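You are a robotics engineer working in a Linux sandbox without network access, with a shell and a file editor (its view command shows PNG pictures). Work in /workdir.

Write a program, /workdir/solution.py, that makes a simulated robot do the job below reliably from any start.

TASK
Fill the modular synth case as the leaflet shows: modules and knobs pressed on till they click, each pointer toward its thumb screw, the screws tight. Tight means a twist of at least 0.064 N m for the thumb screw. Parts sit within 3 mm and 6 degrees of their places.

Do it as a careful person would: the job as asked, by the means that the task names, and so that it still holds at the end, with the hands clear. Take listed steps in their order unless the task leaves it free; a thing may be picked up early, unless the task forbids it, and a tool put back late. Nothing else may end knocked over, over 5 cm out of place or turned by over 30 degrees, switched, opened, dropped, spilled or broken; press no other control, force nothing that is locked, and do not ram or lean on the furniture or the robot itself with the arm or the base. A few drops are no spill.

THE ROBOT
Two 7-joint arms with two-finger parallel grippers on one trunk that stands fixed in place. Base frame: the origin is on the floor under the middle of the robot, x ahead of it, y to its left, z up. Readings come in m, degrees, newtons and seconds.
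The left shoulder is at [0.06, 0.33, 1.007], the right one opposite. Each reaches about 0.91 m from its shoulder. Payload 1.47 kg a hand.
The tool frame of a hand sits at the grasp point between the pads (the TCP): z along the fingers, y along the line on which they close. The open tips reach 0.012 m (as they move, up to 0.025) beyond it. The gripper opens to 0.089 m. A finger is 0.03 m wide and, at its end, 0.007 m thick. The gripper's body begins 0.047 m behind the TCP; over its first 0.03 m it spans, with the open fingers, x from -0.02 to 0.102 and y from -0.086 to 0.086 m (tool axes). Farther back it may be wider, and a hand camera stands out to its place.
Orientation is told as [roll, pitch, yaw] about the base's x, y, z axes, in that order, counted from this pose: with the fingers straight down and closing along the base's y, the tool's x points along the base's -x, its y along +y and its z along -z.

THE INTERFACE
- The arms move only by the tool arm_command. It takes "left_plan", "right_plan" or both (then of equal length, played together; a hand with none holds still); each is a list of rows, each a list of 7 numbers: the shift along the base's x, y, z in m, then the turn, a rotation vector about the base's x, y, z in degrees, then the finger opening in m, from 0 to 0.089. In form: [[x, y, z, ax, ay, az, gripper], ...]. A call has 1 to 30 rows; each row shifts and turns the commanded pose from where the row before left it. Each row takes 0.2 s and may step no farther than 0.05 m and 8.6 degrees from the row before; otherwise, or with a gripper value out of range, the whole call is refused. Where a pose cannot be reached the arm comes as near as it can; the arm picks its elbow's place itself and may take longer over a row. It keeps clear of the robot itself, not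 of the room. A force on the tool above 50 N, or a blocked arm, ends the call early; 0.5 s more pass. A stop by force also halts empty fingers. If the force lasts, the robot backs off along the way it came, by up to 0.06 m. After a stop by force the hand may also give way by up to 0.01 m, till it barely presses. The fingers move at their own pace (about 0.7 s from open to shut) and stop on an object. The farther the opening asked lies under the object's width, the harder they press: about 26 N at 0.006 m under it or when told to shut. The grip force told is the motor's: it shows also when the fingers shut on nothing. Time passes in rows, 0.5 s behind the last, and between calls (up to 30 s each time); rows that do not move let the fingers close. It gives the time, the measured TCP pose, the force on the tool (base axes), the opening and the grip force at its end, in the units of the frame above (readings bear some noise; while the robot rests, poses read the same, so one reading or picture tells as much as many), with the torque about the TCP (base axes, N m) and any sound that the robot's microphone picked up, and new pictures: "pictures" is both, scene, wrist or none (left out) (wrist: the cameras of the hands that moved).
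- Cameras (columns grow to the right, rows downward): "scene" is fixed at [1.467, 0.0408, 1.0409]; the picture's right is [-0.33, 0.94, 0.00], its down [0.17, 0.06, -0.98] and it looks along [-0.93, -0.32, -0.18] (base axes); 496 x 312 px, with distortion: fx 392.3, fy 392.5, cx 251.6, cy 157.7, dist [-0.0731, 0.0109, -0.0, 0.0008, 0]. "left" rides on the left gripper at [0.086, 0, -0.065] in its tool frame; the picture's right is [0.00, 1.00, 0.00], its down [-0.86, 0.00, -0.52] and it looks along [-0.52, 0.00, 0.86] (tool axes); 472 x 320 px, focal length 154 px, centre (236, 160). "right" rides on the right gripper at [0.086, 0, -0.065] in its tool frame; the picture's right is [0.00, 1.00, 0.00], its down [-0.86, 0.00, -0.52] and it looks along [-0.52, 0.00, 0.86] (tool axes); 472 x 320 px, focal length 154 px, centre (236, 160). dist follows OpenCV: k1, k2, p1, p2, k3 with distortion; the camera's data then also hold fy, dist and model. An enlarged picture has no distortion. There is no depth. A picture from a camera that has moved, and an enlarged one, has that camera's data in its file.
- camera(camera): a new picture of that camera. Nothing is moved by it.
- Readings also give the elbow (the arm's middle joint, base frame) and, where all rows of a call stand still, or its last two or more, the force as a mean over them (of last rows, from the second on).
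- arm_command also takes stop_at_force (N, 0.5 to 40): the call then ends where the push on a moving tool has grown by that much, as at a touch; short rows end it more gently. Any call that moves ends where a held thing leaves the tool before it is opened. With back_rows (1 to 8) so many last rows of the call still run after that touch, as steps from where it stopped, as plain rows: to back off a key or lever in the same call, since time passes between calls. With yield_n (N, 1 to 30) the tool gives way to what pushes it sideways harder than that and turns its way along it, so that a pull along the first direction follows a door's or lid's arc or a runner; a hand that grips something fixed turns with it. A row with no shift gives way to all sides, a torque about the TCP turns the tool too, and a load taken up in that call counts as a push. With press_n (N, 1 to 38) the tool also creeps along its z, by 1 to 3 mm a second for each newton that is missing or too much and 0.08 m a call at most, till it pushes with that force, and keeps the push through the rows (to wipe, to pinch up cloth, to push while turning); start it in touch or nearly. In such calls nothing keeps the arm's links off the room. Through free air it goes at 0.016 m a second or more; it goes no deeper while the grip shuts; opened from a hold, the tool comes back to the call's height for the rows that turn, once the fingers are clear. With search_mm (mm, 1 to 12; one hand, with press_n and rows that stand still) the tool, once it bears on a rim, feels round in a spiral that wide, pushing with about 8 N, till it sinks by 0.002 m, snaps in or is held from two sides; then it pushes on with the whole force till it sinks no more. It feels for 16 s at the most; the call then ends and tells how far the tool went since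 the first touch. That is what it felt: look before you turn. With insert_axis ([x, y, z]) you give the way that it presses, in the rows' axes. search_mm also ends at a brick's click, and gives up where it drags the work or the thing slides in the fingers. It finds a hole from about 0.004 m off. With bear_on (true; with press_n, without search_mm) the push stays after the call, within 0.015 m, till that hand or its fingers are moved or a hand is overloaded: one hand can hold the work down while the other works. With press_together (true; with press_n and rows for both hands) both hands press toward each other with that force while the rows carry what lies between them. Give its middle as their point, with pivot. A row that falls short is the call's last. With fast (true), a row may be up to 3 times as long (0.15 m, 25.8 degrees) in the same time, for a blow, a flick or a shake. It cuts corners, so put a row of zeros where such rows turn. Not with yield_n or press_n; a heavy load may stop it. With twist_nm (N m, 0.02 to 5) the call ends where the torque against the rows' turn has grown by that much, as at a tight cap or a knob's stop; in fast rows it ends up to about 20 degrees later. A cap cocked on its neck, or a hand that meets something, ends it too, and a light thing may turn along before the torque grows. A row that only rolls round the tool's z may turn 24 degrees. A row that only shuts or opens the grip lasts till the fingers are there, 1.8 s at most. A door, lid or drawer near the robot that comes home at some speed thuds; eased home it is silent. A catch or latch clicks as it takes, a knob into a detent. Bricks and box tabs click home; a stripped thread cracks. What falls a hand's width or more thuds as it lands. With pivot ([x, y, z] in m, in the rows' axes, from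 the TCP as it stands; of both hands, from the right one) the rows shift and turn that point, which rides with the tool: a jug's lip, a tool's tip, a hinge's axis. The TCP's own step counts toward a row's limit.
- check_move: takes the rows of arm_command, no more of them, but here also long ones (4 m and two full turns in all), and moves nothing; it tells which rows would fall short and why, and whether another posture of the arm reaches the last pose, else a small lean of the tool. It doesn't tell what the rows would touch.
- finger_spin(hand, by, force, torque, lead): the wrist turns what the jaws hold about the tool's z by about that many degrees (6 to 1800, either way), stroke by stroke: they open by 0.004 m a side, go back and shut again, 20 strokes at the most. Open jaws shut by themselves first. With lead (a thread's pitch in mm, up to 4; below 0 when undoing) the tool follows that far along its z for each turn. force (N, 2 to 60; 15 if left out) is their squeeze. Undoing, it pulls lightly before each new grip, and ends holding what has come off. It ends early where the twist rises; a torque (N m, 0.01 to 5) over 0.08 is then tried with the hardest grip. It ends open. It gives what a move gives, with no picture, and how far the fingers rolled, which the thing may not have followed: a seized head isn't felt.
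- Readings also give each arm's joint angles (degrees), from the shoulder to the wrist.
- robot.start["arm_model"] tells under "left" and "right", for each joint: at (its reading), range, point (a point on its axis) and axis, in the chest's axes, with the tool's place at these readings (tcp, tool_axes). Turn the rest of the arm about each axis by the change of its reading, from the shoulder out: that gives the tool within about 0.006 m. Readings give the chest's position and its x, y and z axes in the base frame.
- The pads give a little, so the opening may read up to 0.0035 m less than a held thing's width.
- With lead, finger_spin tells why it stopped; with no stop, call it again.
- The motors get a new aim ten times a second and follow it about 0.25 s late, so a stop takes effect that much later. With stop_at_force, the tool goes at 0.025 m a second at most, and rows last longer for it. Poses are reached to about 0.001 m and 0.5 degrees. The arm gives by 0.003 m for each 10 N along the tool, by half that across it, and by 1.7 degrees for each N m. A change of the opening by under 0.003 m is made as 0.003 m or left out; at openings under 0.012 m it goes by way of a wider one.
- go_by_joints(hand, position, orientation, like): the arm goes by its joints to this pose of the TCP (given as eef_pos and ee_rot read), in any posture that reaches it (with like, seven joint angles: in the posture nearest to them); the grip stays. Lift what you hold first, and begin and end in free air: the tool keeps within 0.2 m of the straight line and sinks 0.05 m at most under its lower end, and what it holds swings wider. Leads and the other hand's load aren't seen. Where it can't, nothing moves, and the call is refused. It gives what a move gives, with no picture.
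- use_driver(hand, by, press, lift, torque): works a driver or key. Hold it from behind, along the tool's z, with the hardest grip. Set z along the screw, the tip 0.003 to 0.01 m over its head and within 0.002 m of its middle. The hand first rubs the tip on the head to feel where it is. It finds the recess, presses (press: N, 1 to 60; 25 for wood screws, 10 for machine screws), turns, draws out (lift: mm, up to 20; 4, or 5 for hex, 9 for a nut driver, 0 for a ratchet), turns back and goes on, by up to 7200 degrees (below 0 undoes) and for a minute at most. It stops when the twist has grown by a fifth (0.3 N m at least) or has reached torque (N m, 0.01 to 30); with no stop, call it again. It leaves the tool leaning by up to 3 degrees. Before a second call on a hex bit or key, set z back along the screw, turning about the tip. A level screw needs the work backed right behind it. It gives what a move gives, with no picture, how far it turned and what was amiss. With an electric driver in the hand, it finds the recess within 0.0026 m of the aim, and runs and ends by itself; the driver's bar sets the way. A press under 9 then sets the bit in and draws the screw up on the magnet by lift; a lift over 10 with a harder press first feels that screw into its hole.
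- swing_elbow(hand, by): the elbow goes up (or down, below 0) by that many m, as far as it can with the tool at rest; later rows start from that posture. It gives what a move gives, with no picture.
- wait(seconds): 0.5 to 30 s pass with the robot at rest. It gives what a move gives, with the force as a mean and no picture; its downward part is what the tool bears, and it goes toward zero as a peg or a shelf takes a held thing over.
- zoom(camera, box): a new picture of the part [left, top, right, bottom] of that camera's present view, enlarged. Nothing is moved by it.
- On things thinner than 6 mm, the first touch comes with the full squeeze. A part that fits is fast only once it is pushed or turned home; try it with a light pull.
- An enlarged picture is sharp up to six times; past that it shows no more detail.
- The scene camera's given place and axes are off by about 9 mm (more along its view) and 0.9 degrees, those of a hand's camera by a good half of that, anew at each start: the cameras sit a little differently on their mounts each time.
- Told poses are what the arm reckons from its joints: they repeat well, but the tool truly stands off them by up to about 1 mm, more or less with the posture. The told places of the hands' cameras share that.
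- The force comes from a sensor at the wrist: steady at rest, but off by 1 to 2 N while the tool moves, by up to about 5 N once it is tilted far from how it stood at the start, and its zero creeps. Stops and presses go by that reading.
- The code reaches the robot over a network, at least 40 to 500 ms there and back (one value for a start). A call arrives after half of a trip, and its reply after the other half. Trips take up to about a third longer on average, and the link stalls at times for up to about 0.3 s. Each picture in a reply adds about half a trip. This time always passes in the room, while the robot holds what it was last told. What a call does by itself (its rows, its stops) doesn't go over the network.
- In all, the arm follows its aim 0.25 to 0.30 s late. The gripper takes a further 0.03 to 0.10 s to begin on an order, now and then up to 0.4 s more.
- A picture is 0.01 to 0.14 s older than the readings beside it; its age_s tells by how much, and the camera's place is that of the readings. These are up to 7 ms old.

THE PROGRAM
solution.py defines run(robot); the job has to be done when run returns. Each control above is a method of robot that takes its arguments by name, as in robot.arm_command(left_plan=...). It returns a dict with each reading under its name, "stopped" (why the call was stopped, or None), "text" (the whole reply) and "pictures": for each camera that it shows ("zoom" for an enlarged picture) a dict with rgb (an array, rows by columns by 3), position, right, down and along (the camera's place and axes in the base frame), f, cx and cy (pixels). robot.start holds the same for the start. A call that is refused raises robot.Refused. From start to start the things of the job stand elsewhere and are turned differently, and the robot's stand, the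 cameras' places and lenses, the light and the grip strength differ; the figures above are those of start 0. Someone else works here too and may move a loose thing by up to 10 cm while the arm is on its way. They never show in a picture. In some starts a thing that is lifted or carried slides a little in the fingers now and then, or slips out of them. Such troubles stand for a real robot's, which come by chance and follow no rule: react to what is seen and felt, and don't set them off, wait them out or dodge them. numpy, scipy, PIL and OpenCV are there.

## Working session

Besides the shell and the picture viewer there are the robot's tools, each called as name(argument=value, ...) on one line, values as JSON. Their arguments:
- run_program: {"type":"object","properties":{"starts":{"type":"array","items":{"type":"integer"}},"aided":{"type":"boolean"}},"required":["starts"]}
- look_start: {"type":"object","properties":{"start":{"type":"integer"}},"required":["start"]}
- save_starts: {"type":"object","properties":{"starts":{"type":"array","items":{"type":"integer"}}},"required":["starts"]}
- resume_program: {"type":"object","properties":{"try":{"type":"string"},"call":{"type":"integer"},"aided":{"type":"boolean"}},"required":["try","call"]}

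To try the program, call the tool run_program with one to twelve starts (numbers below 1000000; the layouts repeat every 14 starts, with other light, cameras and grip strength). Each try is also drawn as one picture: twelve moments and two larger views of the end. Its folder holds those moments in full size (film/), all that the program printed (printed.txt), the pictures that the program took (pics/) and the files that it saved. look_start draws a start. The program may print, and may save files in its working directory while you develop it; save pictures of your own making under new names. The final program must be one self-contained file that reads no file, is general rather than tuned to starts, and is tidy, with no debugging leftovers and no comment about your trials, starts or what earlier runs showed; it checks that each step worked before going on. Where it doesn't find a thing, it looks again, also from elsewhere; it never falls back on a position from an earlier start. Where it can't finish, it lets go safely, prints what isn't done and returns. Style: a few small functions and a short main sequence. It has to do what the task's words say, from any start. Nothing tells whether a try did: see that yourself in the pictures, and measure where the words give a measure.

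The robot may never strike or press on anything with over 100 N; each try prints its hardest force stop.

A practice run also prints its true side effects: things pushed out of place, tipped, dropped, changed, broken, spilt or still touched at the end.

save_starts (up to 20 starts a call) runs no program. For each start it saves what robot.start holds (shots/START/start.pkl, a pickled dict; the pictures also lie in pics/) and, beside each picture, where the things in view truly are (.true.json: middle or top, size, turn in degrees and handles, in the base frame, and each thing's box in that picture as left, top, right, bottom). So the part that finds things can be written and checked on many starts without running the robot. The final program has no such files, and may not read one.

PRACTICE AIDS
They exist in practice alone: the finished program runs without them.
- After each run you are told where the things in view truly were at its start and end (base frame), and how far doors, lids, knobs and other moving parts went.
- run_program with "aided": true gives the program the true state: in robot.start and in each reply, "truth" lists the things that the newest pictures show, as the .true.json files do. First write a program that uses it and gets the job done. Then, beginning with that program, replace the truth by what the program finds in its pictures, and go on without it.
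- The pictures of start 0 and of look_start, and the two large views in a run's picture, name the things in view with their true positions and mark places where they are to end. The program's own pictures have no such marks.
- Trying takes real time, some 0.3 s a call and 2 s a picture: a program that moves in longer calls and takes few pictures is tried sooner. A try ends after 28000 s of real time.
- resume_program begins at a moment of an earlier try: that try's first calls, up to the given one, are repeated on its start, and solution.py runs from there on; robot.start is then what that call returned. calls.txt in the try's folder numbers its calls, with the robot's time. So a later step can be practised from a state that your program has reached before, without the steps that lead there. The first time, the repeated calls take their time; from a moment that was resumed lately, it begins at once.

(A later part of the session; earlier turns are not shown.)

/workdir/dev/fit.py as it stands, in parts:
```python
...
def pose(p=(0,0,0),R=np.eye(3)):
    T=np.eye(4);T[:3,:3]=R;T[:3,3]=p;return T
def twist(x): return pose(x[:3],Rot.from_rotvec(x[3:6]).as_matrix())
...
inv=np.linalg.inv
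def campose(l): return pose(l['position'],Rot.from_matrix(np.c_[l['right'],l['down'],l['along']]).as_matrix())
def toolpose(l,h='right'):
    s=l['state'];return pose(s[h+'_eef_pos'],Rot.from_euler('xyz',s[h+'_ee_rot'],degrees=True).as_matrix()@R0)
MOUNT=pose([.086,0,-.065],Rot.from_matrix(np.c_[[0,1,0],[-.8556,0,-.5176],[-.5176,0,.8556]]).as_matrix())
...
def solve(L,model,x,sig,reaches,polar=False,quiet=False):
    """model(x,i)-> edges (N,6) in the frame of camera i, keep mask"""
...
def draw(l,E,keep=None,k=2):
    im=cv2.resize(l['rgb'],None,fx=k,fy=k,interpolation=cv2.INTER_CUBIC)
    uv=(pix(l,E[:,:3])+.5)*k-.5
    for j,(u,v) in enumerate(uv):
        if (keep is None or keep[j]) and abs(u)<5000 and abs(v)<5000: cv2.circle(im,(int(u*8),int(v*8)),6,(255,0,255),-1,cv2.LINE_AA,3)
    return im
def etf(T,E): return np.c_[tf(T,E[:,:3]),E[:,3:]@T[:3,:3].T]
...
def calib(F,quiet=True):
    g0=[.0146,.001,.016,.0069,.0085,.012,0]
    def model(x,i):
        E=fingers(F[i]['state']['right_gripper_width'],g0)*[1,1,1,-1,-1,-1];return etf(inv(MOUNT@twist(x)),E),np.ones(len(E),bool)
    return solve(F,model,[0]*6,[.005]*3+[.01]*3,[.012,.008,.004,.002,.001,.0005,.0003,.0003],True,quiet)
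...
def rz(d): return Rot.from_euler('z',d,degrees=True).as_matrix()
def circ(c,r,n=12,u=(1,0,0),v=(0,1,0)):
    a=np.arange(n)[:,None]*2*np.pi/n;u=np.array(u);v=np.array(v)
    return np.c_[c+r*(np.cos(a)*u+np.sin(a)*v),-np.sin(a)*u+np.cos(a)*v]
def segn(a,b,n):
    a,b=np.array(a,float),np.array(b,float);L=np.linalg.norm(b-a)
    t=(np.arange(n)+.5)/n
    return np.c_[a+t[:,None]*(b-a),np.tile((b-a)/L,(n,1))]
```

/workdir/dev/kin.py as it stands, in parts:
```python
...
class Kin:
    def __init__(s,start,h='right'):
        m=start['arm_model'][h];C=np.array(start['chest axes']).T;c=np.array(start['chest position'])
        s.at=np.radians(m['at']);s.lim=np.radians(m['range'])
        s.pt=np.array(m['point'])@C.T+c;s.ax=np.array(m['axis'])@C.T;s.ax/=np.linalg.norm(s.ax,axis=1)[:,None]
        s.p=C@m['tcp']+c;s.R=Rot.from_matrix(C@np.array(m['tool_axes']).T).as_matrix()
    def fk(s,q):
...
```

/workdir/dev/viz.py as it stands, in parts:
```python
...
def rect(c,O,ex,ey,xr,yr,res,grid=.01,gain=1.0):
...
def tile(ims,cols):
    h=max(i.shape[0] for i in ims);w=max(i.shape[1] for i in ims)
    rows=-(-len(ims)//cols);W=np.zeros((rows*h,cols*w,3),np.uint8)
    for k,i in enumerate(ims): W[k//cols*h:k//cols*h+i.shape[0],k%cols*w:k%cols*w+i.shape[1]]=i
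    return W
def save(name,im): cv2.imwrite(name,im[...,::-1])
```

View /workdir/pics/m.png

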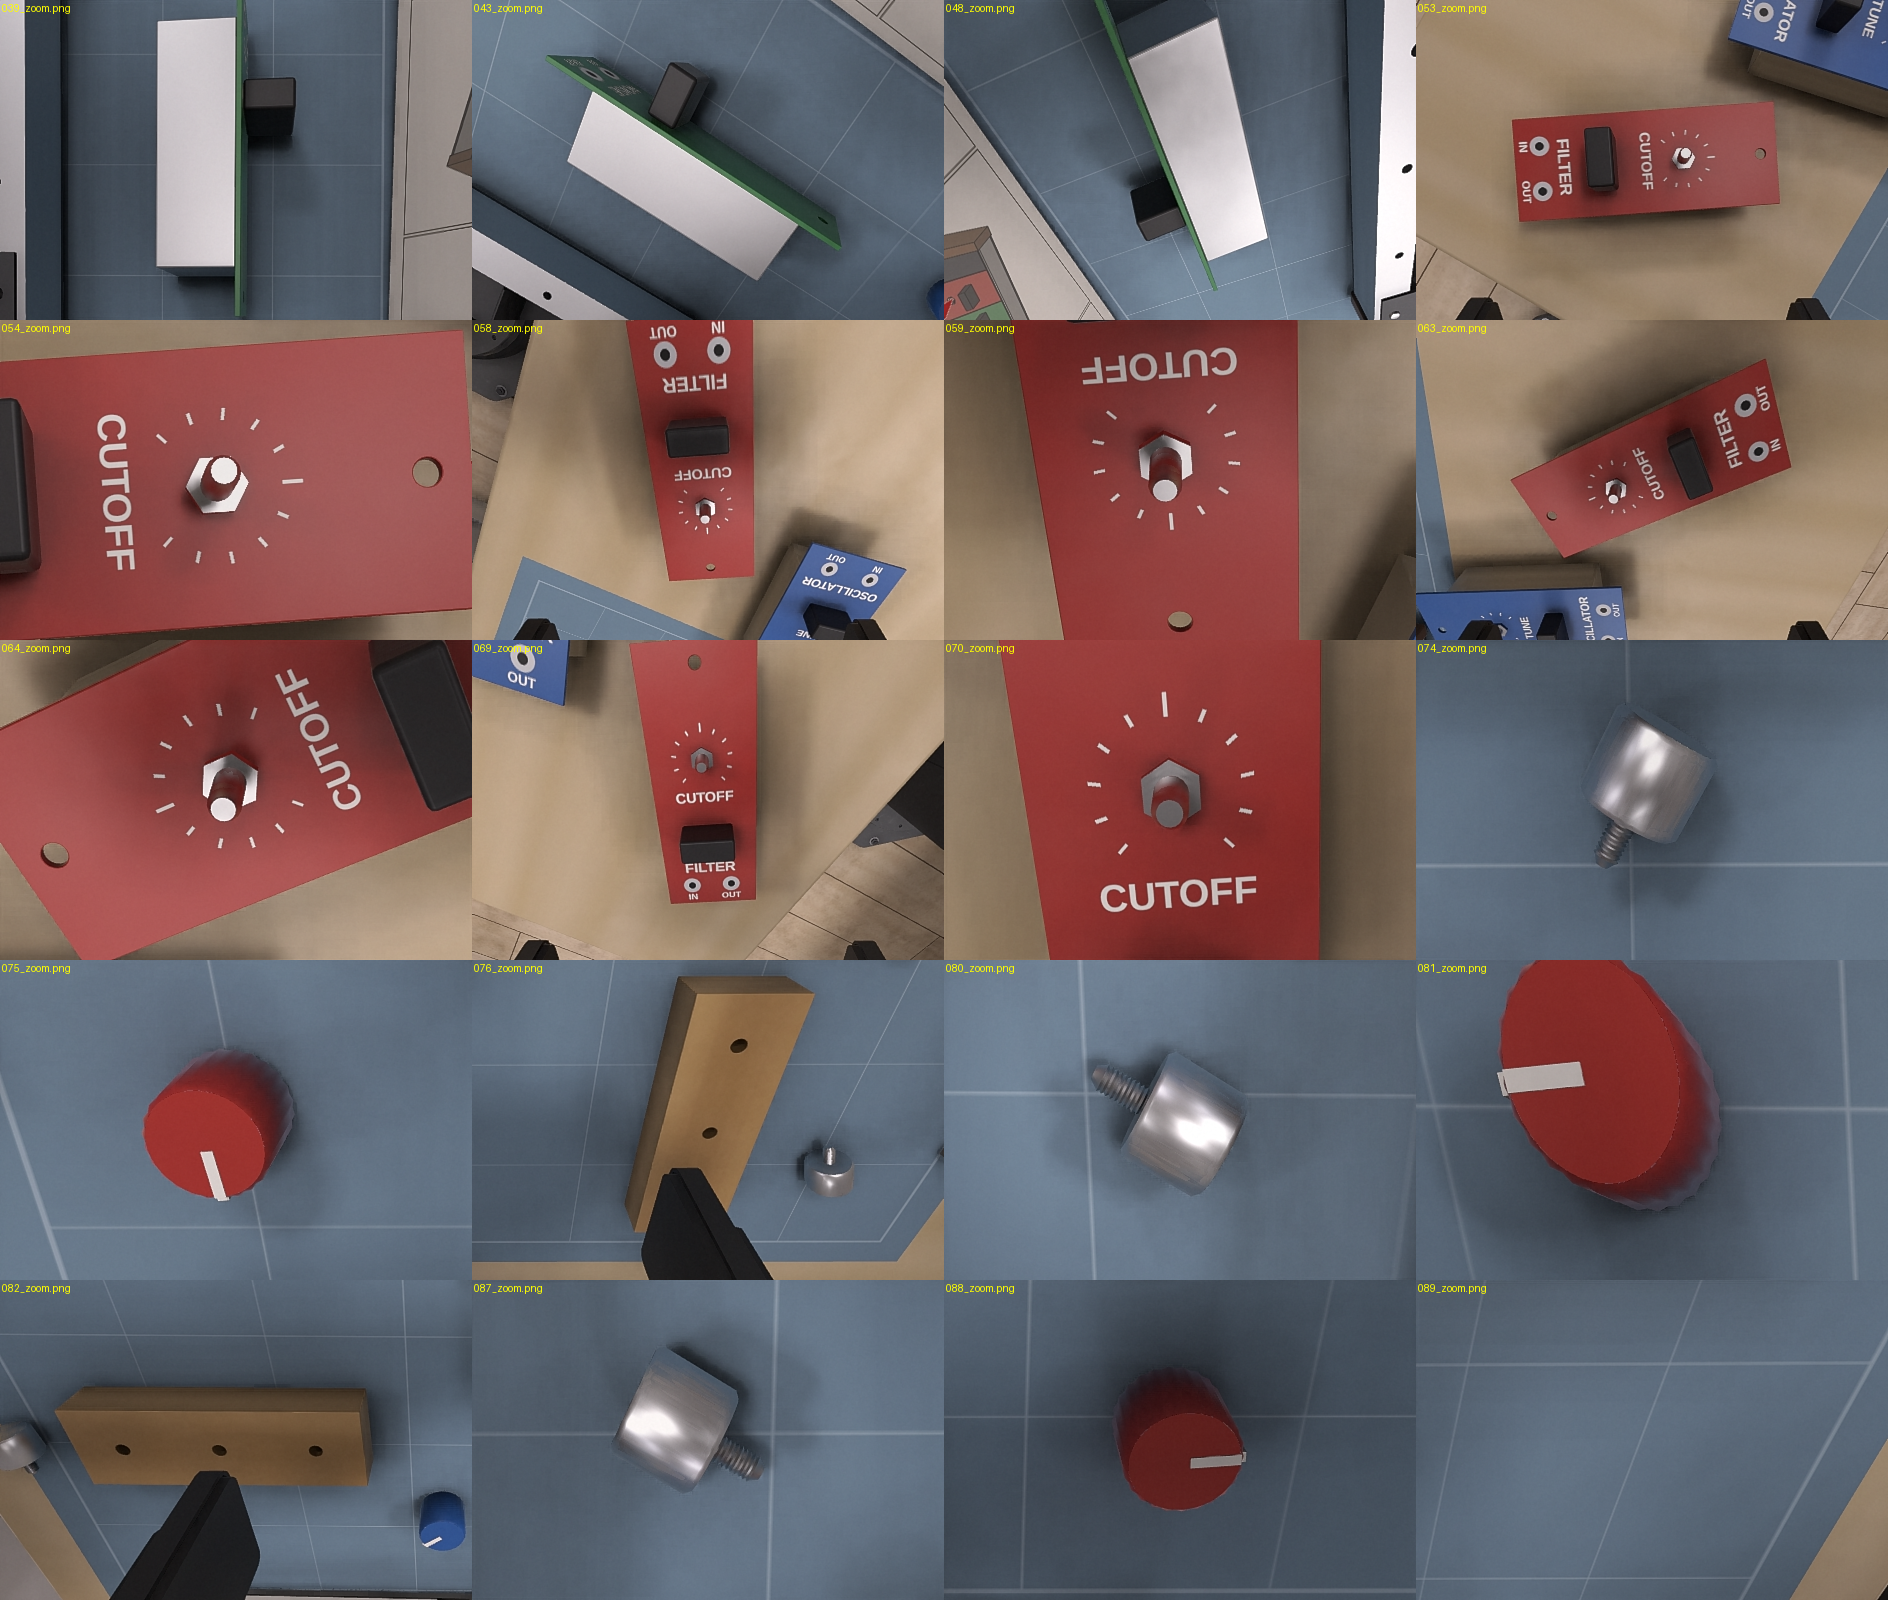

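```bash
cd /workdir; cat >> dev/fit.py <<'E'
cnames='zr yi yo hy hr h0 h1 h2 zp xp yp jx jd jy jr'.split()
cg0=np.array([38,48.5,66.8,56,1.6,-45.72,5.08,50.8,40.6,75.8,64.25,91.6,6.6,-51.3,4.7])/1e3
def caseE(g=cg0):
    zr,yi,yo,hy,hr,h0,h1,h2,zp,xp,yp,jx,jd,jy,jr=g;E=[]
    for s in(1,-1):
        E+=[segn((-.07,s*yi,zr),(.07,s*yi,zr),30),segn((-.07,s*yo,zr),(.07,s*yo,zr),30)]
        for t in(1,-1):
            E+=[segn((s*xp,t*.050,zp),(s*xp,t*.062,zp),5),circ((s*jx+t*jd,jy,zp),jr)]
    E+=[circ((h,hy,zr),hr) for h in(h0,h1,h2)]
    return np.vstack(E)
def boxE(lo,hi,n=10):
    import itertools
    lo,hi=np.array(lo,float),np.array(hi,float);out=[]
    for ax in range(3):
        o=[a for a in range(3) if a!=ax]
        for s,t in itertools.product((0,1),repeat=2):
            a=lo.copy();a[o[0]]=(lo,hi)[s][o[0]];a[o[1]]=(lo,hi)[t][o[1]];b=a.copy();b[ax]=hi[ax];out.append(segn(a+.1*(b-a),b-.1*(b-a),n))
    return np.vstack(out)
def hidden(P,eye,boxes,m=.0004):
    h=np.zeros(len(P),bool);d=eye-P
    for lo,hi in boxes:
        a=(np.array(lo)+m-P)/d;b=(np.array(hi)-m-P)/d
        h|=np.maximum(np.minimum(a,b).max(1),0)<np.minimum(np.maximum(a,b).min(1),1)
    return h
E
cat > /tmp/a.py <<'E'
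import sys;sys.path.insert(0,'/workdir/dev')
from fit import *
from viz import tile,save,rect
np.set_printoptions(suppress=True,linewidth=150)
L=pickle.load(open('runs/006_start2/log.pkl','rb'))
tag=lambda t:[l for l in L if l['tag'].startswith(t)]
xc=calib(tag('fing'),False);print(xc*1e3)
C=tag('case')
T0=pose([.776,-.121,.73],rz(180))
for mode in('cam','tool'):
  cams=[(campose(l) if mode=='cam' else toolpose(l)@MOUNT) for l in C]
  def model(x,i):
    E=etf(inv(cams[i]@twist(xc+x[6:12]))@T0@twist(x),caseE(x[12:]));return E,np.ones(len(E),bool)
  x=np.r_[np.zeros(12),cg0]
  x=solve(C,model,x,[.003]*3+[1e-7,1e-7,.02]+[1e-7]*6+[1e-7]*15,[.004,.003,.002,.001,.001])
  x=solve(C,model,x,[.003]*3+[1e-7,1e-7,.02]+[.002]*3+[.01]*3+[1e-7]+[.001]*14,[.001,.001,.0007,.0007])
  print(mode,(x[:12]*1e3).round(2),dict(zip(cnames,(x[12:]*1e3).round(2).tolist())))
  for i in range(5):
    y=solve([C[i]],lambda y,_:model(np.r_[y,x[6:]],i),x[:6],[.003]*3+[.01]*3,[.002,.001,.001,.0007,.0007],quiet=True)
    print('  ',(y*1e3).round(2))
xc=xc+x[6:12]
cam=lambda l:toolpose(l)@MOUNT@twist(xc)
mn='pw pl z0 z1 bw bl hx hy0 hy1 hz'.split()
def modB(g):
    pw,pl,z0,z1,bw,bl,hx,hy0,hy1,hz=g
    return [((-pw,-pl,z0),(pw,pl,z1)),((-bw,-bl,0),(bw,bl,z0)),((-hx,hy0,z1),(hx,hy1,hz))]
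def run(C,T0,g0,sig,extra=None):
  def model(x,i):
    B=modB(x[6:16]);E=np.vstack([boxE(*b) for b in B]+([extra(x[16:],x[9])] if extra else []));T=inv(cam(C[i]))@T0@twist(x)
    return etf(T,E),~hidden(E[:,:3],inv(T)[:3,3],B)
  x=np.r_[np.zeros(6),g0]
  x=solve(C,model,x,sig+[1e-7]*len(g0),[.005,.004,.003,.002,.001])
  x=solve(C,model,x,sig+[.001]*len(g0),[.002,.001,.001,.0007,.0007])
  print((x[:6]*1e3).round(2),dict(zip(mn+list('abcdefghijk'),(x[6:]*1e3).round(2).tolist())))
  return [draw(l,*model(x,i),1) for i,l in enumerate(C)]
Rn=Rot.from_euler('y',0).as_matrix()
R=np.c_[[0,0,1],[-1,0,0],[0,-1,0]].astype(float)
R=R@Rot.from_euler('y',5,degrees=True).as_matrix()
if np.linalg.det(R)<0: print('det')
ims=run(tag('noise'),pose(np.array([.74,-.263,.75])-R@[0,0,.026],R),np.array([20.1,64.25,30,32,17.5,45,13,-26,-14,52])/1e3,[.003]*3+[.1]*3)
ex=lambda g,z:np.vstack([circ((0,g[0],z),g[1]),circ((0,g[2],g[3]),g[4])]+[circ((s*g[5],g[6],z),g[7]) for s in(1,-1)])
ims+=run(tag('filter')+tag('shaft'),pose([.502,.093,.73],rz(-146)),np.array([25.2,64.25,30,32,22.5,45,13,-26,-14,52,56,2.5,18,44,2,11,-51.3,4.7])/1e3,[.003]*3+[1e-7,1e-7,.1],ex)
save('pics/m.png',tile(ims,4))
pickle.dump(xc,open('/tmp/xc.pkl','wb'))
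E
python3 /tmp/a.py
```

```text
inl 214 of 221 med 0.093
[ 2.50084723 -0.61420037  0.98672235 -6.25394281 -1.85191978 -1.86650806]
inl 994 of 1073 med 0.413
inl 1062 of 1071 med 0.159
cam [ 0.52 -1.2   0.12  0.   -0.   -3.54  0.23  0.79 -0.08  1.14 -3.79  6.02] {'zr': 38.0, 'yi': 48.62, 'yo': 66.71, 'hy': 55.83, 'hr': 1.71, 'h0': -45.47, 'h1': 5.08, 'h2': 50.54, 'zp': 40.78, 'xp': 76.51, 'yp': 64.25, 'jx': 91.59, 'jd': 6.56, 'jy': -51.26, 'jr': 4.62}
   [ 0.45 -1.01  0.01  2.47  1.14 -3.98]
   [ 0.5  -1.27 -0.14  1.59  1.86 -3.75]
   [ 0.64 -1.12  0.41  3.64 -1.47 -4.18]
   [ 0.52 -1.12  0.25  1.22  0.09 -3.62]
   [ 0.46 -1.21  0.06 -0.71  0.3  -2.94]
inl 1027 of 1071 med 0.243
inl 1047 of 1072 med 0.2
tool [ 0.81 -0.13 -0.58  0.   -0.   -0.43  0.55  0.23 -0.23  0.53 -3.    1.36] {'zr': 38.0, 'yi': 48.59, 'yo': 66.72, 'hy': 55.8, 'hr': 1.72, 'h0': -45.55, 'h1': 4.99, 'h2': 50.54, 'zp': 40.42, 'xp': 76.4, 'yp': 64.25, 'jx': 91.69, 'jd': 6.57, 'jy': -51.36, 'jr': 4.64}
   [ 0.89 -0.04 -0.77  1.61  0.92 -1.12]
   [ 0.75 -0.13 -0.4   2.22  0.84 -0.72]
   [ 0.8   0.08 -0.61  3.85  0.39 -0.51]
   [ 0.68  0.05 -0.39  4.93  2.19 -1.13]
   [ 0.68 -0.28 -0.68 -1.59  0.74  0.5 ]
inl 303 of 524 med 0.732
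inl 468 of 572 med 0.244
[  0.09   0.52  -0.42  -5.66 -13.85  -5.8 ] {'pw': 20.11, 'pl': 63.46, 'z0': 29.69, 'z1': 31.74, 'bw': 17.57, 'bl': 45.27, 'hx': 12.46, 'hy0': -25.55, 'hy1': -14.97, 'hz': 51.66}
inl 757 of 1120 med 0.585
inl 768 of 978 med 0.37
[ 0.54 -0.91  0.11  0.    0.    1.23] {'pw': 25.0, 'pl': 64.14, 'z0': 30.81, 'z1': 30.87, 'bw': 22.36, 'bl': 45.24, 'hx': 12.88, 'hy0': -26.06, 'hy1': -14.37, 'hz': 51.01, 'a': 56.0, 'b': 2.5, 'c': 18.06, 'd': 45.32, 'e': 2.08, 'f': 11.0, 'g': -51.3, 'h': 4.7}
```

View /workdir/pics/m.png

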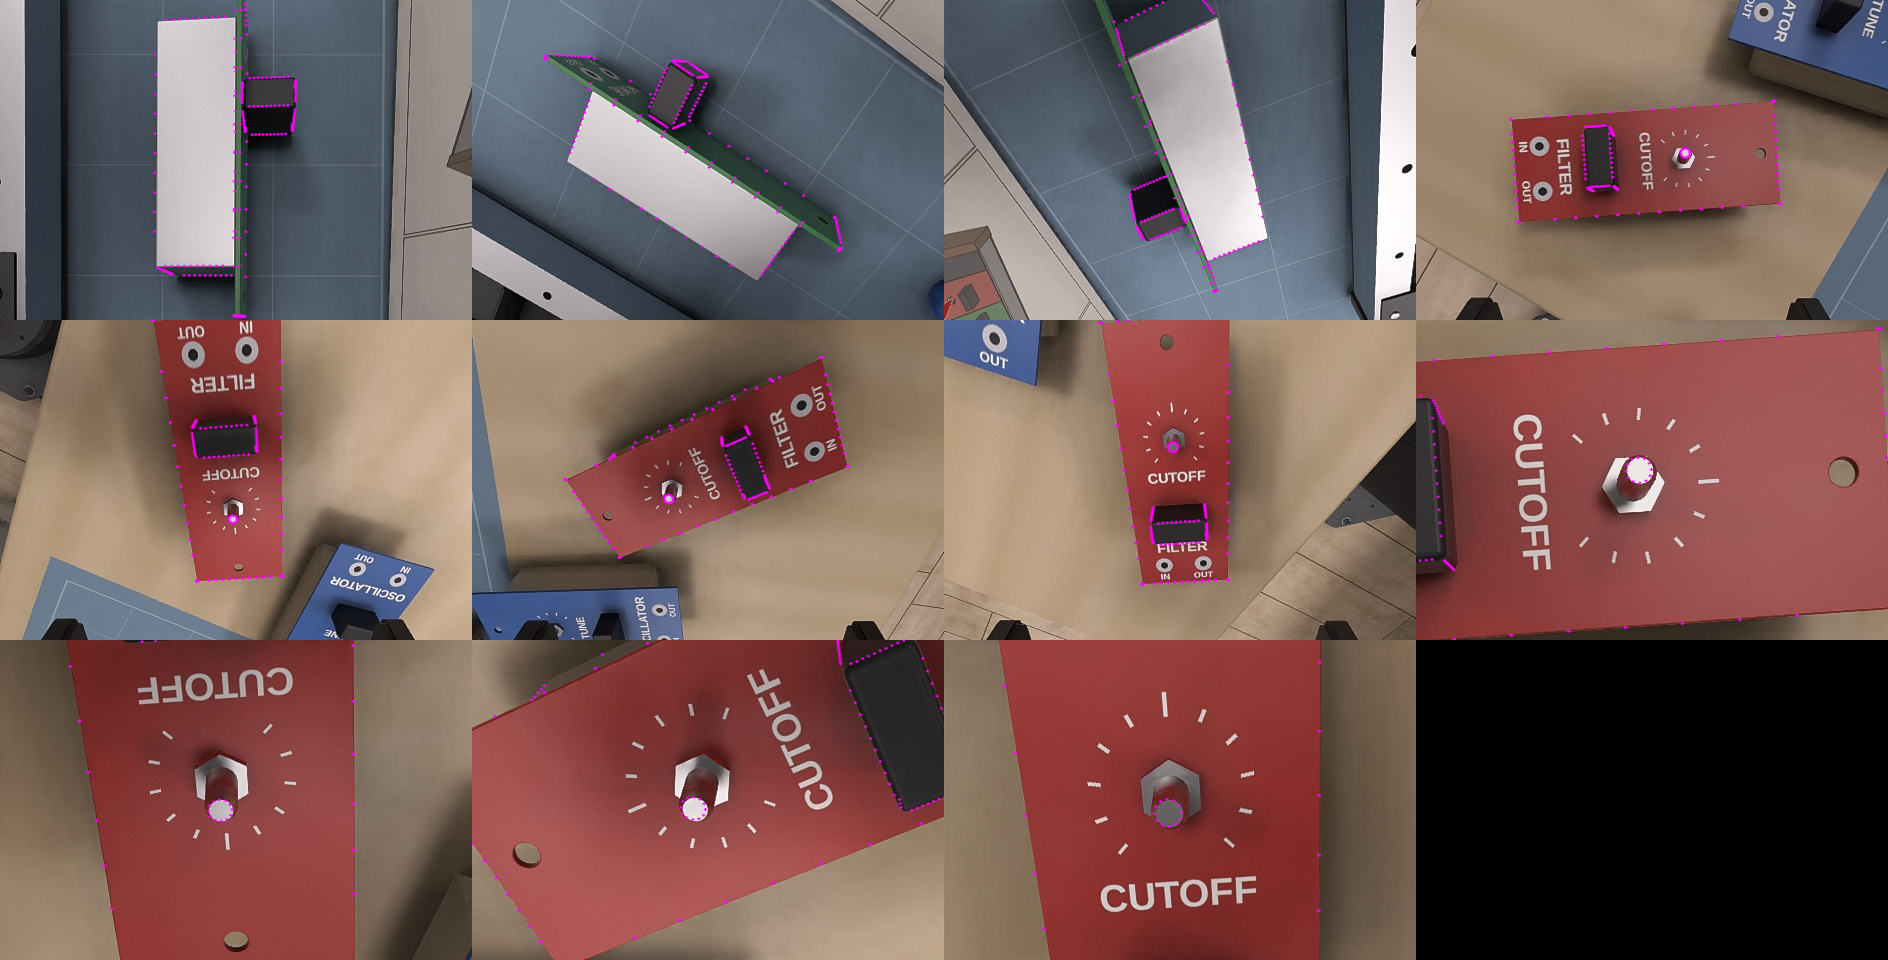

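```bash
cd /workdir; cat > /tmp/a.py <<'E'
import sys;sys.path.insert(0,'/workdir/dev')
from fit import *
from viz import tile,save,rect
L=pickle.load(open('runs/006_start2/log.pkl','rb'))
xc=pickle.load(open('/tmp/xc.pkl','rb'))
def fx(l):
    C=toolpose(l)@MOUNT@twist(xc);return dict(l,position=C[:3,3],right=C[:3,0],down=C[:3,1],along=C[:3,2])
tag=lambda t:[fx(l) for l in L if l['tag'].startswith(t)]
ims=[]
R=rz(-29)
for l in tag('screw'): ims.append(rect(l,[.606,-.133,.7375],R[:,0],-R[:,1],(-.015,.015),(-.015,.015),.00007,.005))
for l in tag('knob'): ims.append(rect(l,[.570,-.082,.7465],[1,0,0],[0,-1,0],(-.015,.015),(-.015,.015),.00007,.005))
a=tile(ims,3)
b=rect(tag('block')[1],[.525,-.222,.7455],[1,0,0],[0,-1,0],(-.06,.0687),(-.022,.022),.0001,.005)
save('pics/m.png',np.vstack([a,np.pad(b,((0,0),(0,10),(0,0)))[:,:a.shape[1]]]))
E
python3 /tmp/a.py
```

```text
(no output)
```

View /workdir/pics/m.png

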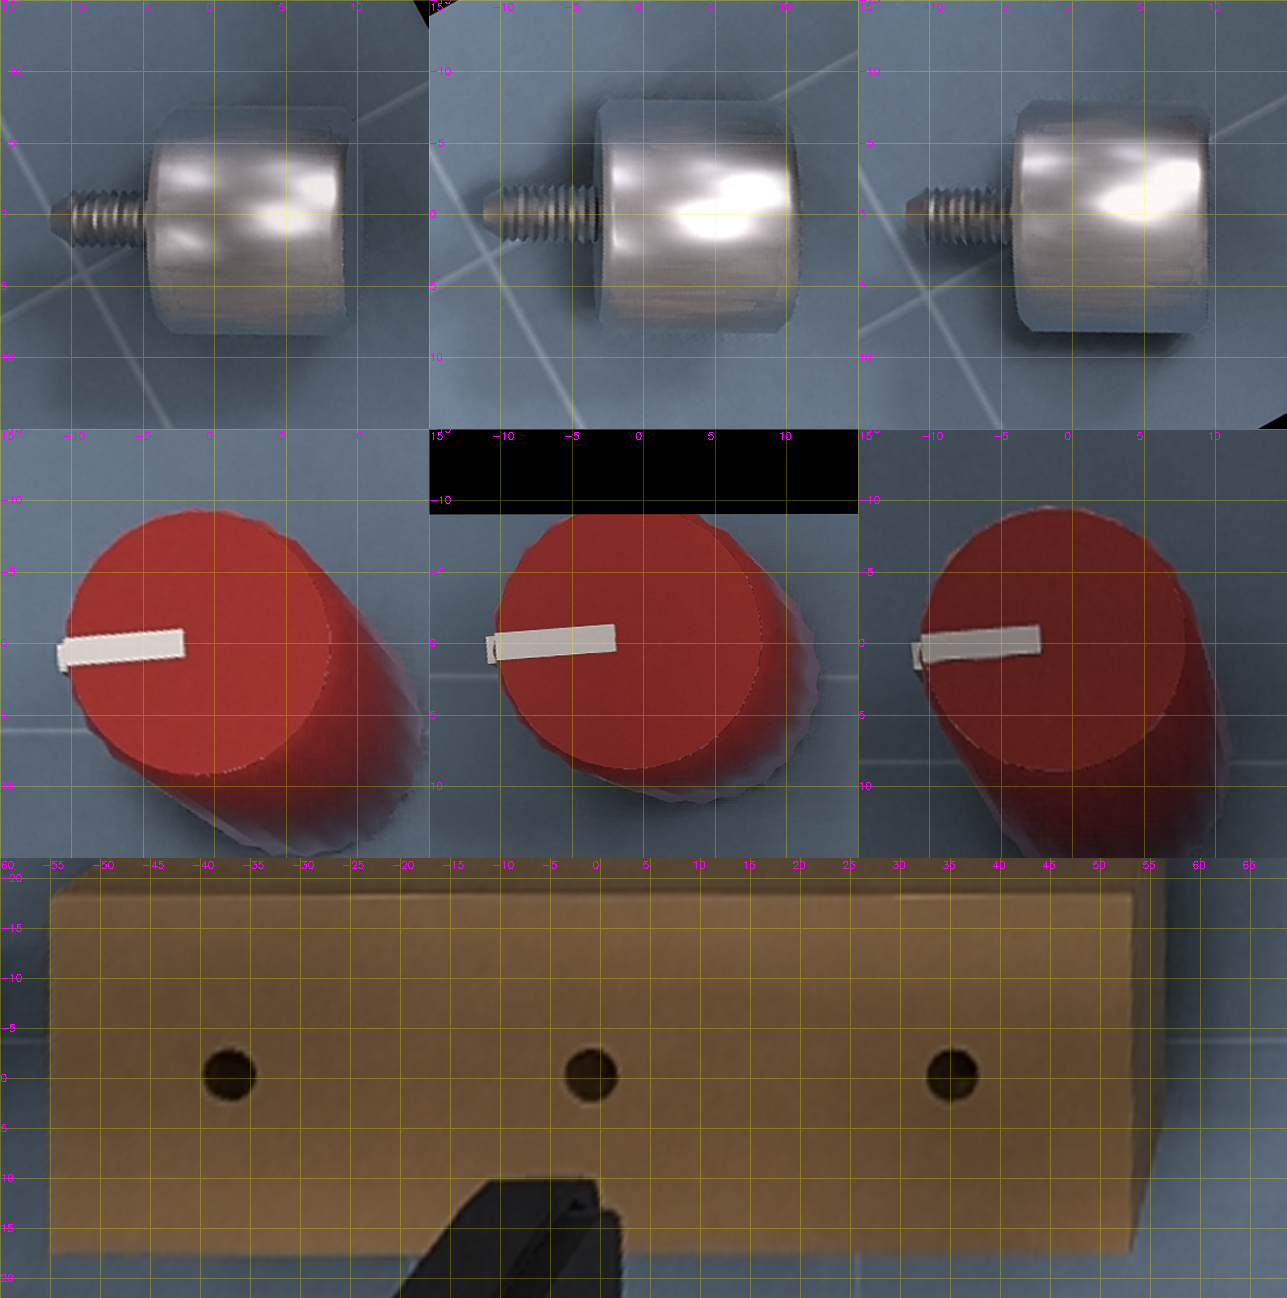

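```bash
mkdir -p /workdir/src; cd /workdir; cat > src/00_head.py <<'E'
"""Fills the modular synth case with the right arm. Lengths are in mm, angles in degrees."""
from itertools import product

import cv2
import numpy as np
from numpy.linalg import inv, norm
from scipy.ndimage import gaussian_filter1d
from scipy.spatial import ConvexHull
from scipy.spatial.transform import Rotation


class Trouble(Exception):
    """A step did not work."""


# ---------------------------------------------------------------- poses

X, Y, Z = np.eye(3)
DOWN = np.diag([1., -1, -1, 1])


def pose(point=(0, 0, 0), axes=np.eye(3)):
    T = np.eye(4)
    T[:3, :3], T[:3, 3] = axes, point
    return T


def shift(x=0, y=0, z=0):
    return pose((x, y, z))


def twist(v):
    return pose(v[:3], Rotation.from_rotvec(v[3:], degrees=True).as_matrix())


def turn(axis, angle):
    return twist(np.r_[0, 0, 0, axis * angle])


def put(T, points):
    return np.asarray(points) @ T[:3, :3].T + T[:3, 3]


def gap(A, B):
    """The shift and the turn that lead from pose A to pose B, in the base's axes."""
    spin = Rotation.from_matrix(B[..., :3, :3] @ np.swapaxes(A[..., :3, :3], -1, -2))
    return np.concatenate([B[..., :3, 3] - A[..., :3, 3], spin.as_rotvec(degrees=True)], -1)


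def near(A, B, distance, angle):
    d = gap(A, B)
    return norm(d[:3]) < distance and norm(d[3:]) < angle


def heading(v):
    return np.degrees(np.arctan2(v[1], v[0]))


def lean(azimuth, tilt, roll=0):
    """Tool axes with the fingers tilted from straight down toward the azimuth."""
    return turn(Z, azimuth) @ turn(Y, -tilt) @ turn(Z, roll) @ DOWN


E
cat > src/10_shapes.py <<'E'
# ---------------------------------------------------------------- shapes

def block(x, y, z, bevel=0):
    """Corners of a box; a single number is a half size about zero."""
    spans = np.array([(-s, s) if np.isscalar(s) else s for s in (x, y, z)], float)
    corners = np.array(list(product(*spans)))
    inward = np.sign(spans.mean(1) - corners) * bevel
    return np.vstack([corners + inward * (1 - axis) for axis in np.eye(3)])


def circle(x, y, z, radius, n=24):
    a = np.arange(n) * 2 * np.pi / n
    return np.c_[x + radius * np.cos(a), y + radius * np.sin(a), np.full(n, z)]


def lathe(*profile, y=0):
    return np.vstack([circle(0, y, z, radius) for radius, z in profile])


def line(a, b, step=3, faces=(Z, -Z)):
    """Edge samples: place, direction and the normals of the two faces that meet there."""
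    a, b = np.array(a, float), np.array(b, float)
    n = max(1, round(norm(b - a) / step))
    places = a + (np.arange(n)[:, None] + .5) / n * (b - a)
    return np.stack([places, *(np.tile(v, (n, 1)) for v in ((b - a) / norm(b - a), *faces))], 1)


def loop(points, step=3):
    return np.vstack([line(a, b, step) for a, b in zip(points, np.roll(points, 1, 0))])


class Shape:
    """Convex solids, with their edges and with the marks that are printed on them."""

    def __init__(self, solids, marks=(), step=3, plain=()):
        hulls = [ConvexHull(s) for s in (*solids, *plain)]
        self.planes = [np.unique(h.equations.round(6), axis=0) for h in hulls]
        self.centres = np.array([(h.max_bound + h.min_bound) / 2 for h in hulls])
        self.halves = np.array([(h.max_bound - h.min_bound) / 2 for h in hulls])
        self.corners = np.vstack([h.points[h.vertices] for h in hulls])
        edges = [np.zeros((0, 4, 3)), *marks]
        for hull in hulls[:len(solids)]:
            normals = hull.equations[:, :3]
            for (i, k), j in np.ndenumerate(hull.neighbors):
                if i < j and normals[i] @ normals[j] < .9999:
                    edges.append(line(*hull.points[np.delete(hull.simplices[i], k)], step, normals[[i, j]]))
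        self.edges = np.vstack(edges)


def case_shape():
    marks = [loop(circle(x, SCREW_Y, 38, 1.65, 12)) for x in BAYS.values()]
    for s in (1, -1):
        marks += [line((-72, s * y, 38), (72, s * y, 38), 4) for y in (48.6, 66.7)]
        marks += [loop(circle(s * x, -51.3, 40.2, 4.65, 12)) for x in (85, 98.2)]
        marks += [line((s * 76.4, y - 7, 40), (s * 76.4, y + 7, 40)) for y in (57, -57)]
    cheeks = [block(x, 69, (0, 44), 1) for x in ((-119, -107), (107, 119))]
    walls = [block(107, y, (0, 38)) for y in ((-66.7, -48.5), (48.5, 66.7))]
    walls += [block(x, 64.2, (0, 40)) for x in ((-107, -76.4), (76.4, 107))]
    walls += [block((x - 2, x + 2), 48.5, (0, 34)) for x in DIVIDERS] + [block(107, 60, (0, 8))]
    return Shape(cheeks, marks, 4, walls)


def module_shape(half, shaft):
    solids = [block(half - 2.6, 45, (0, 30)), block(half, 64.25, (30, 32)), block(13, (-26, -14), (31, 52), .9)]
    marks = [loop(circle(0, SCREW_Y, 32, 2.5, 12))]
    marks += [loop(circle(s * half * .44, -51.3, 32.1, 4.65, 12)) for s in (1, -1)]
    if not shaft:
        return Shape(solids, marks)
    marks.append(loop(circle(0, SHAFT_Y, 46, 2.1, 12)))
    return Shape(solids, marks, 3, [lathe((3, 32), (3, 46), y=SHAFT_Y)])


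def finger_shape(x, y, z, radius):
    """A flat piece of a finger, its end at z with rounded corners."""
    rim = np.vstack([circle(s * (x - radius), z - radius, 0, radius, 16) for s in (1, -1)])[:, :2]
    return np.array([(u, v, w) for (u, w), v in product([*rim, (x, z - 38), (-x, z - 38)], y)])


def finger_tip(opening):
    """How far the finger tips reach beyond the TCP."""
    return np.sqrt(55 ** 2 - (opening / 2 - 9) ** 2) - 29.7


def hand_shape(opening):
    y, z = opening / 2, finger_tip(opening)
    solids, plain = [], []
    for side in ((1, 1, 1), (1, -1, 1)):
        solids += [side * finger_shape(half, (y + a, y + b), z - back, r) for half, a, b, back, r in FINGER]
        plain += [side * block(15, (y + 2, y + 20), (z - 66, z - 38)), side * block(8, (y + 15, y + 43), (z - 88, z - 46))]
    plain += [block(26, 52, (-80, -46)), block(38, 52, (-150, -80)), block((-60, -30), 18, (-119, -80))]
    return Shape(solids, (), 1, plain)


FINGER = [(14.6, 0, 1.5, 1, 3), (16, 1.5, 6.9, 0, 4), (8.5, 6.9, 12.9, 7.5, 7)]
SCREW_Y, SHAFT_Y, DIVIDERS = 56, 18, (-15.24, 25.4)
BAYS = {'oscillator': -45.72, 'noise': 5.08, 'filter': 50.8}
HALF_WIDTH = {'oscillator': 30.3, 'noise': 20.15, 'filter': 25.2}
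KNOBS = {'blue knob': 'oscillator', 'red knob': 'filter'}
SCREWS = ('screw 1', 'screw 2', 'screw 3')
POINTER = loop(np.array([(-.9, 1, 17.1), (.9, 1, 17.1), (.9, 9.2, 17.1), (-.9, 9.2, 17.1)]), 1)
SHAPES = {
    'case': case_shape(),
    **{name: module_shape(half, name in KNOBS.values()) for name, half in HALF_WIDTH.items()},
    **dict.fromkeys(KNOBS, Shape([lathe((10, 0), (9.2, 17))], [POINTER], 2)),
    **dict.fromkeys(SCREWS, Shape([lathe((7, 0), (8, 1), (8, 12), (7, 13)), lathe((.9, -8), (1.9, -6.6), (1.9, 0))], (), 1)),
    'block': Shape([block(54, 18, (0, 16))], [loop(circle(x, 0, 16, 2.6, 12)) for x in (-36, 0, 36)]),
    'leaflet': Shape([block(210, (0, 320), (-3, 0))], (), 8, [block(205, (5, 315), (-150, -3))]),
    'table': Shape([], plain=[block(2000, 2000, (-500, 0))]),
}


def separation(frames, halves, things):
    """The least gap between each box (frame, half sizes) and the things (shape, pose); below zero they overlap."""
    others = np.array([T @ pose(c) for shape, T in things for c in shape.centres])
    sizes = np.vstack([shape.halves for shape, _ in things])
    M = inv(others) @ frames[..., None, :, :]
    R, t = M[..., :3, :3], M[..., :3, 3]
    a, b = np.broadcast_to(halves[..., None, :], t.shape), np.broadcast_to(sizes, t.shape)
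    gaps = (abs(t) - b - (abs(R) * a[..., None, :]).sum(-1)).max(-1)
    close = gaps < 20
    own = R[close].transpose(0, 2, 1)
    axes = np.concatenate([own, np.cross(np.eye(3)[:, None], own[:, None]).reshape(-1, 9, 3)], 1)
    spans = abs(axes @ t[close][..., None]) - abs(axes) @ b[close][..., None] - abs(axes @ R[close]) @ a[close][..., None]
    lengths = norm(axes, axis=2)
    gaps[close] = np.maximum(gaps[close], np.where(lengths > .05, spans[..., 0] / (lengths + 1e-9), -99).max(1))
    return gaps.min(-1)


E
cat > src/20_vision.py <<'E'
# ---------------------------------------------------------------- fitting shapes to pictures

class View:
    """A picture of the hand's camera, with the camera's pose and the hand that may hide things in it."""

    def __init__(self, picture, camera, hand):
        self.rgb = picture['rgb'].astype(np.float32)
        self.f, self.centre = picture['f'], np.array([picture['cx'], picture['cy']]) - .5
        self.camera, self.hand = camera, hand

    def pixels(self, points):
        p = put(inv(self.camera), points)
        return p[..., :2] / np.maximum(p[..., 2:], 1) * self.f + self.centre

    def shows(self, pixels):
        return ((pixels > 2) & (pixels < np.array(self.rgb.shape[1::-1]) - 3)).all(-1)

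    def sample(self, pixels):
        return cv2.remap(self.rgb, pixels.astype(np.float32), None, cv2.INTER_LINEAR, borderMode=cv2.BORDER_REPLICATE)


def hidden(points, eye, things, beyond=0):
    """Whether the things cut the lines of sight to the points, or their sequels by that many lengths."""
    cut = np.zeros(len(points), bool)
    for shape, T in things:
        start, end = put(inv(T), points), put(inv(T), eye)
        for planes in shape.planes:
            outside = start @ planes[:, :3].T + planes[:, 3] + .15
            rate = end @ planes[:, :3].T + planes[:, 3] + .15 - outside + 1e-9
            enter = np.where(rate < 0, -outside / rate, -beyond).max(1, initial=-beyond)
            cut |= enter < np.where(rate > 0, -outside / rate, 1).min(1, initial=1)
    return cut


def visible_edges(shape, T, view, others, beyond=0):
    """The outline and the marks of a shape, as far as the view shows them."""
    eye = view.camera[:3, 3]
    facing = np.einsum('nfi,ni->nf', shape.edges[:, 2:], put(inv(T), eye) - shape.edges[:, 0]) > 0
    edges = shape.edges[facing[:, 0] != facing[:, 1]]
    edges = edges[view.shows(view.pixels(put(T, edges[:, 0])))]
    return edges[~hidden(put(T, edges[:, 0]), eye, [(shape, T), *others], beyond)]


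def find_edges(view, T, edges, reach, dark):
    """Looks across each edge for the picture's own: gives its normal, its place along that, and its strength."""
    at, ahead, out = (view.pixels(put(T, edges[:, 0] + .1 * v)) for v in (0, edges[:, 1], edges[:, 2] + edges[:, 3]))
    along = (ahead - at) / (norm(ahead - at, axis=1)[:, None] + 1e-9)
    across = along[:, ::-1] * (-1, 1)
    across[((out - at) * across).sum(1) < 0] *= -1
    step = max(.5, reach / 12)
    offsets = np.arange(-16, 17) * step
    spots = at[:, None] + offsets[:, None] * across[:, None]
    profile = np.mean([view.sample(spots + k * max(1, step) * along[:, None]) for k in range(-2, 3)], 0)
    slope = gaussian_filter1d(profile, max(1, .8 / step), axis=1, order=1)
    strength = np.maximum(slope.mean(2), 0) if dark else norm(slope, axis=2)
    peaks = (strength >= np.roll(strength, 1, 1)) & (strength >= np.roll(strength, -1, 1)) & (abs(offsets) <= reach)
    best = np.argmax(peaks * np.sqrt(strength) * np.exp(-(offsets / reach) ** 2), 1).clip(1, 31)
    a, b, c = (strength[np.arange(len(at)), best + k] for k in (-1, 0, 1))
    offset = offsets[best] + step * np.clip(.5 * (a - c) / np.minimum(a - 2 * b + c, -1e-6), -.5, .5)
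    return across, (at * across).sum(1) + offset, peaks.any(1) * np.clip(b / 4, 0, 1)


def align(sights, frame, spread, reaches, dark=False):
    """Moves a frame till the edges that ride on it lie on those in the pictures.

    sights(frame) lists (view, pose in the frame, edges); spread tells how far the frame may be off along and about
    its axes. Gives the frame and the share of the edges that were found where they should be."""
    x, prior, share = np.zeros(6), np.diag(np.array(spread, float) ** -2), 0
    for reach in reaches:
        rows, misses, weights, widths = [], [], [], []
        for view, local, edges in sights(frame @ twist(x)):
            if len(edges) < 5:
                continue
            T, points = frame @ twist(x) @ local, put(local, edges[:, 0])
            width = max(2, reach * view.f / norm(put(T, edges[:, 0].mean(0)) - view.camera[:3, 3]))
            across, target, weight = find_edges(view, T, edges, width, dark)
            places = [(view.pixels(put(frame @ twist(x + d), points)) * across).sum(1) for d in np.eye(7, 6, -1) * .01]
            rows.append(np.transpose(places[1:] - places[0]) / .01)
            misses.append(places[0] - target)
            weights.append(weight)
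            widths.append(np.full(len(edges), width))
        if not rows:
            return frame, 0
        J, miss, weight, width = (np.concatenate(v) for v in (rows, misses, weights, widths))
        step = np.zeros(6)
        for softness in (.6, .6, .3, .3, .3):
            w = weight / (1 + ((miss + J @ step) / (softness * width)) ** 2) ** 2 / (width / 2) ** 2
            step = np.linalg.solve(J.T @ (J * w[:, None]) + prior, -J.T @ (w * miss) - prior @ x)
        x += step
        share = np.mean(np.minimum(2 * weight, 1) * (abs(miss + J @ step) < width / 2))
    return frame @ twist(x), share


def fit(shape, T, views, others, axes, spread, reaches):
    """Refines the pose of a thing in some views; spread is told along and about the axes given."""
    frame = pose(put(T, shape.centres.mean(0)), axes[:3, :3])
    local = inv(frame) @ T

    def sights(F):
        return [(v, local, visible_edges(shape, F @ local, v, [v.hand, *others])) for v in views]

    frame, share = align(sights, frame, spread, reaches)
    return frame @ local, share


E
cat > src/30_arm.py <<'E'
# ---------------------------------------------------------------- the arm

class Linkage:
    """Forward and inverse kinematics of the right arm, for many postures at once."""

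    def __init__(self, start):
        model = start['arm_model']['right']
        chest = pose(np.multiply(start['chest position'], 1000), np.transpose(start['chest axes']))
        self.at = np.array(model['at'])
        self.points = put(chest, np.multiply(model['point'], 1000))
        self.axes = np.array(model['axis']) @ chest[:3, :3].T
        self.axes /= norm(self.axes, axis=1)[:, None]
        self.tool = chest @ pose(np.multiply(model['tcp'], 1000), np.transpose(model['tool_axes']))
        self.low, self.high = (np.array(model['range']) + (15, -15)).T
        self.low[3] = 36
        self.shoulder = self.points[0]

    def forward(self, q):
        """The tool's poses, and the joints' places and axes."""
        T, points, axes = np.tile(np.eye(4), (len(q), 1, 1)), [], []
        for point, axis, angle in zip(self.points, self.axes, (q - self.at).T):
            points.append(T[:, :3, :3] @ point + T[:, :3, 3])
            axes.append(T[:, :3, :3] @ axis)
            T[:, :3, :3] = T[:, :3, :3] @ Rotation.from_rotvec(angle[:, None] * axis, degrees=True).as_matrix()
            T[:, :3, 3] = points[-1] - T[:, :3, :3] @ point
        return T @ self.tool, np.stack(points, 1), np.stack(axes, 1)

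    def solve(self, goals, q=None):
        """Postures for the tool poses, near q or else with the elbow up, and whether they reach them."""
        rounds = 30 if q is None else 12
        q = self.guess(goals) if q is None else np.array(np.broadcast_to(q, (len(goals), 7)))
        for left in range(rounds, -1, -1):
            T, points, axes = self.forward(q)
            error = gap(T, goals) * (1, 1, 1, 4, 4, 4)
            if not left:
                return q, norm(error, axis=1) < .5
            J = np.concatenate([np.cross(axes, T[:, None, :3, 3] - points) * np.pi / 180, 4 * axes], 2)
            push = (J @ error[..., None])[..., 0]
            J[((q <= self.low) & (push < 0)) | ((q >= self.high) & (push > 0))] = 0
            relax = -q * (0, 0, .15, 0, .03, 0, 0) * (left > 12)
            rest = error[..., None] - J.transpose(0, 2, 1) @ relax[..., None]
            step = relax + (J @ np.linalg.solve(J.transpose(0, 2, 1) @ J + .03 * np.eye(6), rest))[..., 0]
            q = np.clip(q + step / np.maximum(1, abs(step).max(1, keepdims=True) / 15), self.low, self.high)

    def guess(self, goals):
        """Rough postures, from the place of the wrist."""
        wrist = goals[:, :3, 3] - 247 * goals[:, :3, 2] - self.shoulder
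        azimuth, distance = heading(wrist.T), norm(wrist, axis=1)
        bend = 2 * np.degrees(np.arccos(np.clip((distance + 76 * goals[:, 2, 2]) / 649, .3, .98)))
        q = np.zeros((len(goals), 7))
        q[:, 0], q[:, 3] = azimuth, bend + 23
        q[:, 1] = 80 - np.degrees(np.arcsin(wrist[:, 2] / distance)) - .55 * bend
        q[:, 5] = 180 - q[:, 1] - q[:, 3]
        T, _, axes = self.forward(q)
        forearm, hinge = axes[:, 4], axes[:, 5]
        side, ahead = ((goals[:, :3, 2] * v).sum(1) for v in (hinge, np.cross(hinge, forearm)))
        sign = np.where(ahead < -abs(side) - .05, -1, 1) if True else 1
        q[:, 4] = np.degrees(np.arctan2(sign * side, sign * ahead + .2))
        q[:, 5] = sign * np.degrees(np.arccos(np.clip((goals[:, :3, 2] * forearm).sum(1), -1, 1)))
        T, _, axes = self.forward(q)
        q[:, 6] = (gap(T, goals)[:, 3:] * axes[:, 6]).sum(1)
        return np.clip(q, self.low, self.high)
E
cat > /tmp/a.py <<'E'
import pickle,time
exec(''.join(open(f'/workdir/src/{n}.py').read() for n in ('00_head','10_shapes','20_vision','30_arm')))
np.set_printoptions(suppress=True,linewidth=150,precision=1)
st=pickle.load(open('shots/5/start.pkl','rb'));K=Linkage(st)
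L=pickle.load(open('runs/005_start5/log.pkl','rb'))
for l in L[9:15]:
    s=l['state'];T,_,_=K.forward(np.array([s['right_joint angles']]));print(T[0,:3,3]-np.array(s['right_eef_pos'])*1e3)
T,p,a=K.forward(np.array([[0,30,0,80,0,70,0.],[0,30,0,80,30,70,0.]]));print(T[0],p[0],a[0].round(2).tolist(),T[1,:3,2].tolist())
rng=np.random.default_rng(0)
G=np.array([shift(rng.uniform(420,900),rng.uniform(-450,100),rng.uniform(760,900))@lean(rng.uniform(-120,120),rng.uniform(0,75),rng.uniform(-140,140)) for i in range(1000)])
q0=K.guess(G);print(np.percentile(norm(gap(K.forward(q0)[0],G)[:,3:],axis=1),[50,90,100]))
t=time.time();q,ok=K.solve(G);print(time.time()-t,ok.mean(),np.percentile(abs(q[ok]),[50,90,100],axis=0))
anyok=ok.copy()
for k in range(6):
    qq=rng.uniform(K.low*.5,K.high*.7,(1000,7));qq[:,2]=0;qq[:,0]=0;qq[:,1]=30
    for j in range(4): qq,o=K.solve(G,qq)
    anyok|=o
print(anyok.mean())
E
python3 /tmp/a.py
```

```text
[-0.4  0.1  0. ]
[-0.2 -0.5  0.1]
[-0.2 -0.5  0.5]
[ 0.5 -0.   0.4]
[-0.1  0.4  0.1]
[ 0.4 -0.1  0.7]
[[   1.    -0.     0.   676.3]
 [  -0.    -1.    -0.  -330.2]
 [   0.     0.    -1.   943.5]
 [   0.     0.     0.     1. ]] [[  60.  -330.  1007.1]
 [  60.  -330.  1007.1]
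 [ 206.5 -330.  1260.8]
 [ 252.  -330.  1234.6]
 [ 600.3 -330.1 1190.3]
 [ 600.3 -330.1 1190.3]
 [ 676.4 -330.1 1093.3]] [[0.0, 0.0, 1.0], [0.0, 1.0, 0.0], [0.5, -0.0, 0.87], [0.0, 1.0, -0.0], [0.94, -0.0, -0.34], [0.0, 1.0, 0.0], [0.0, -0.0, -1.0]] [0.043184220540755935, 0.4697863834479937, -0.8817239517123212]
[ 5.8 11.5 22.6]
0.152329683303833 0.725 [[ 18.4  34.5   3.4 104.1  33.1  46.8  94.3]
 [ 46.4  59.5  15.6 142.5  92.2  74.5 160. ]
 [129.2  85.   89.7 166.  134.3 130.5 160. ]]
0.738
```

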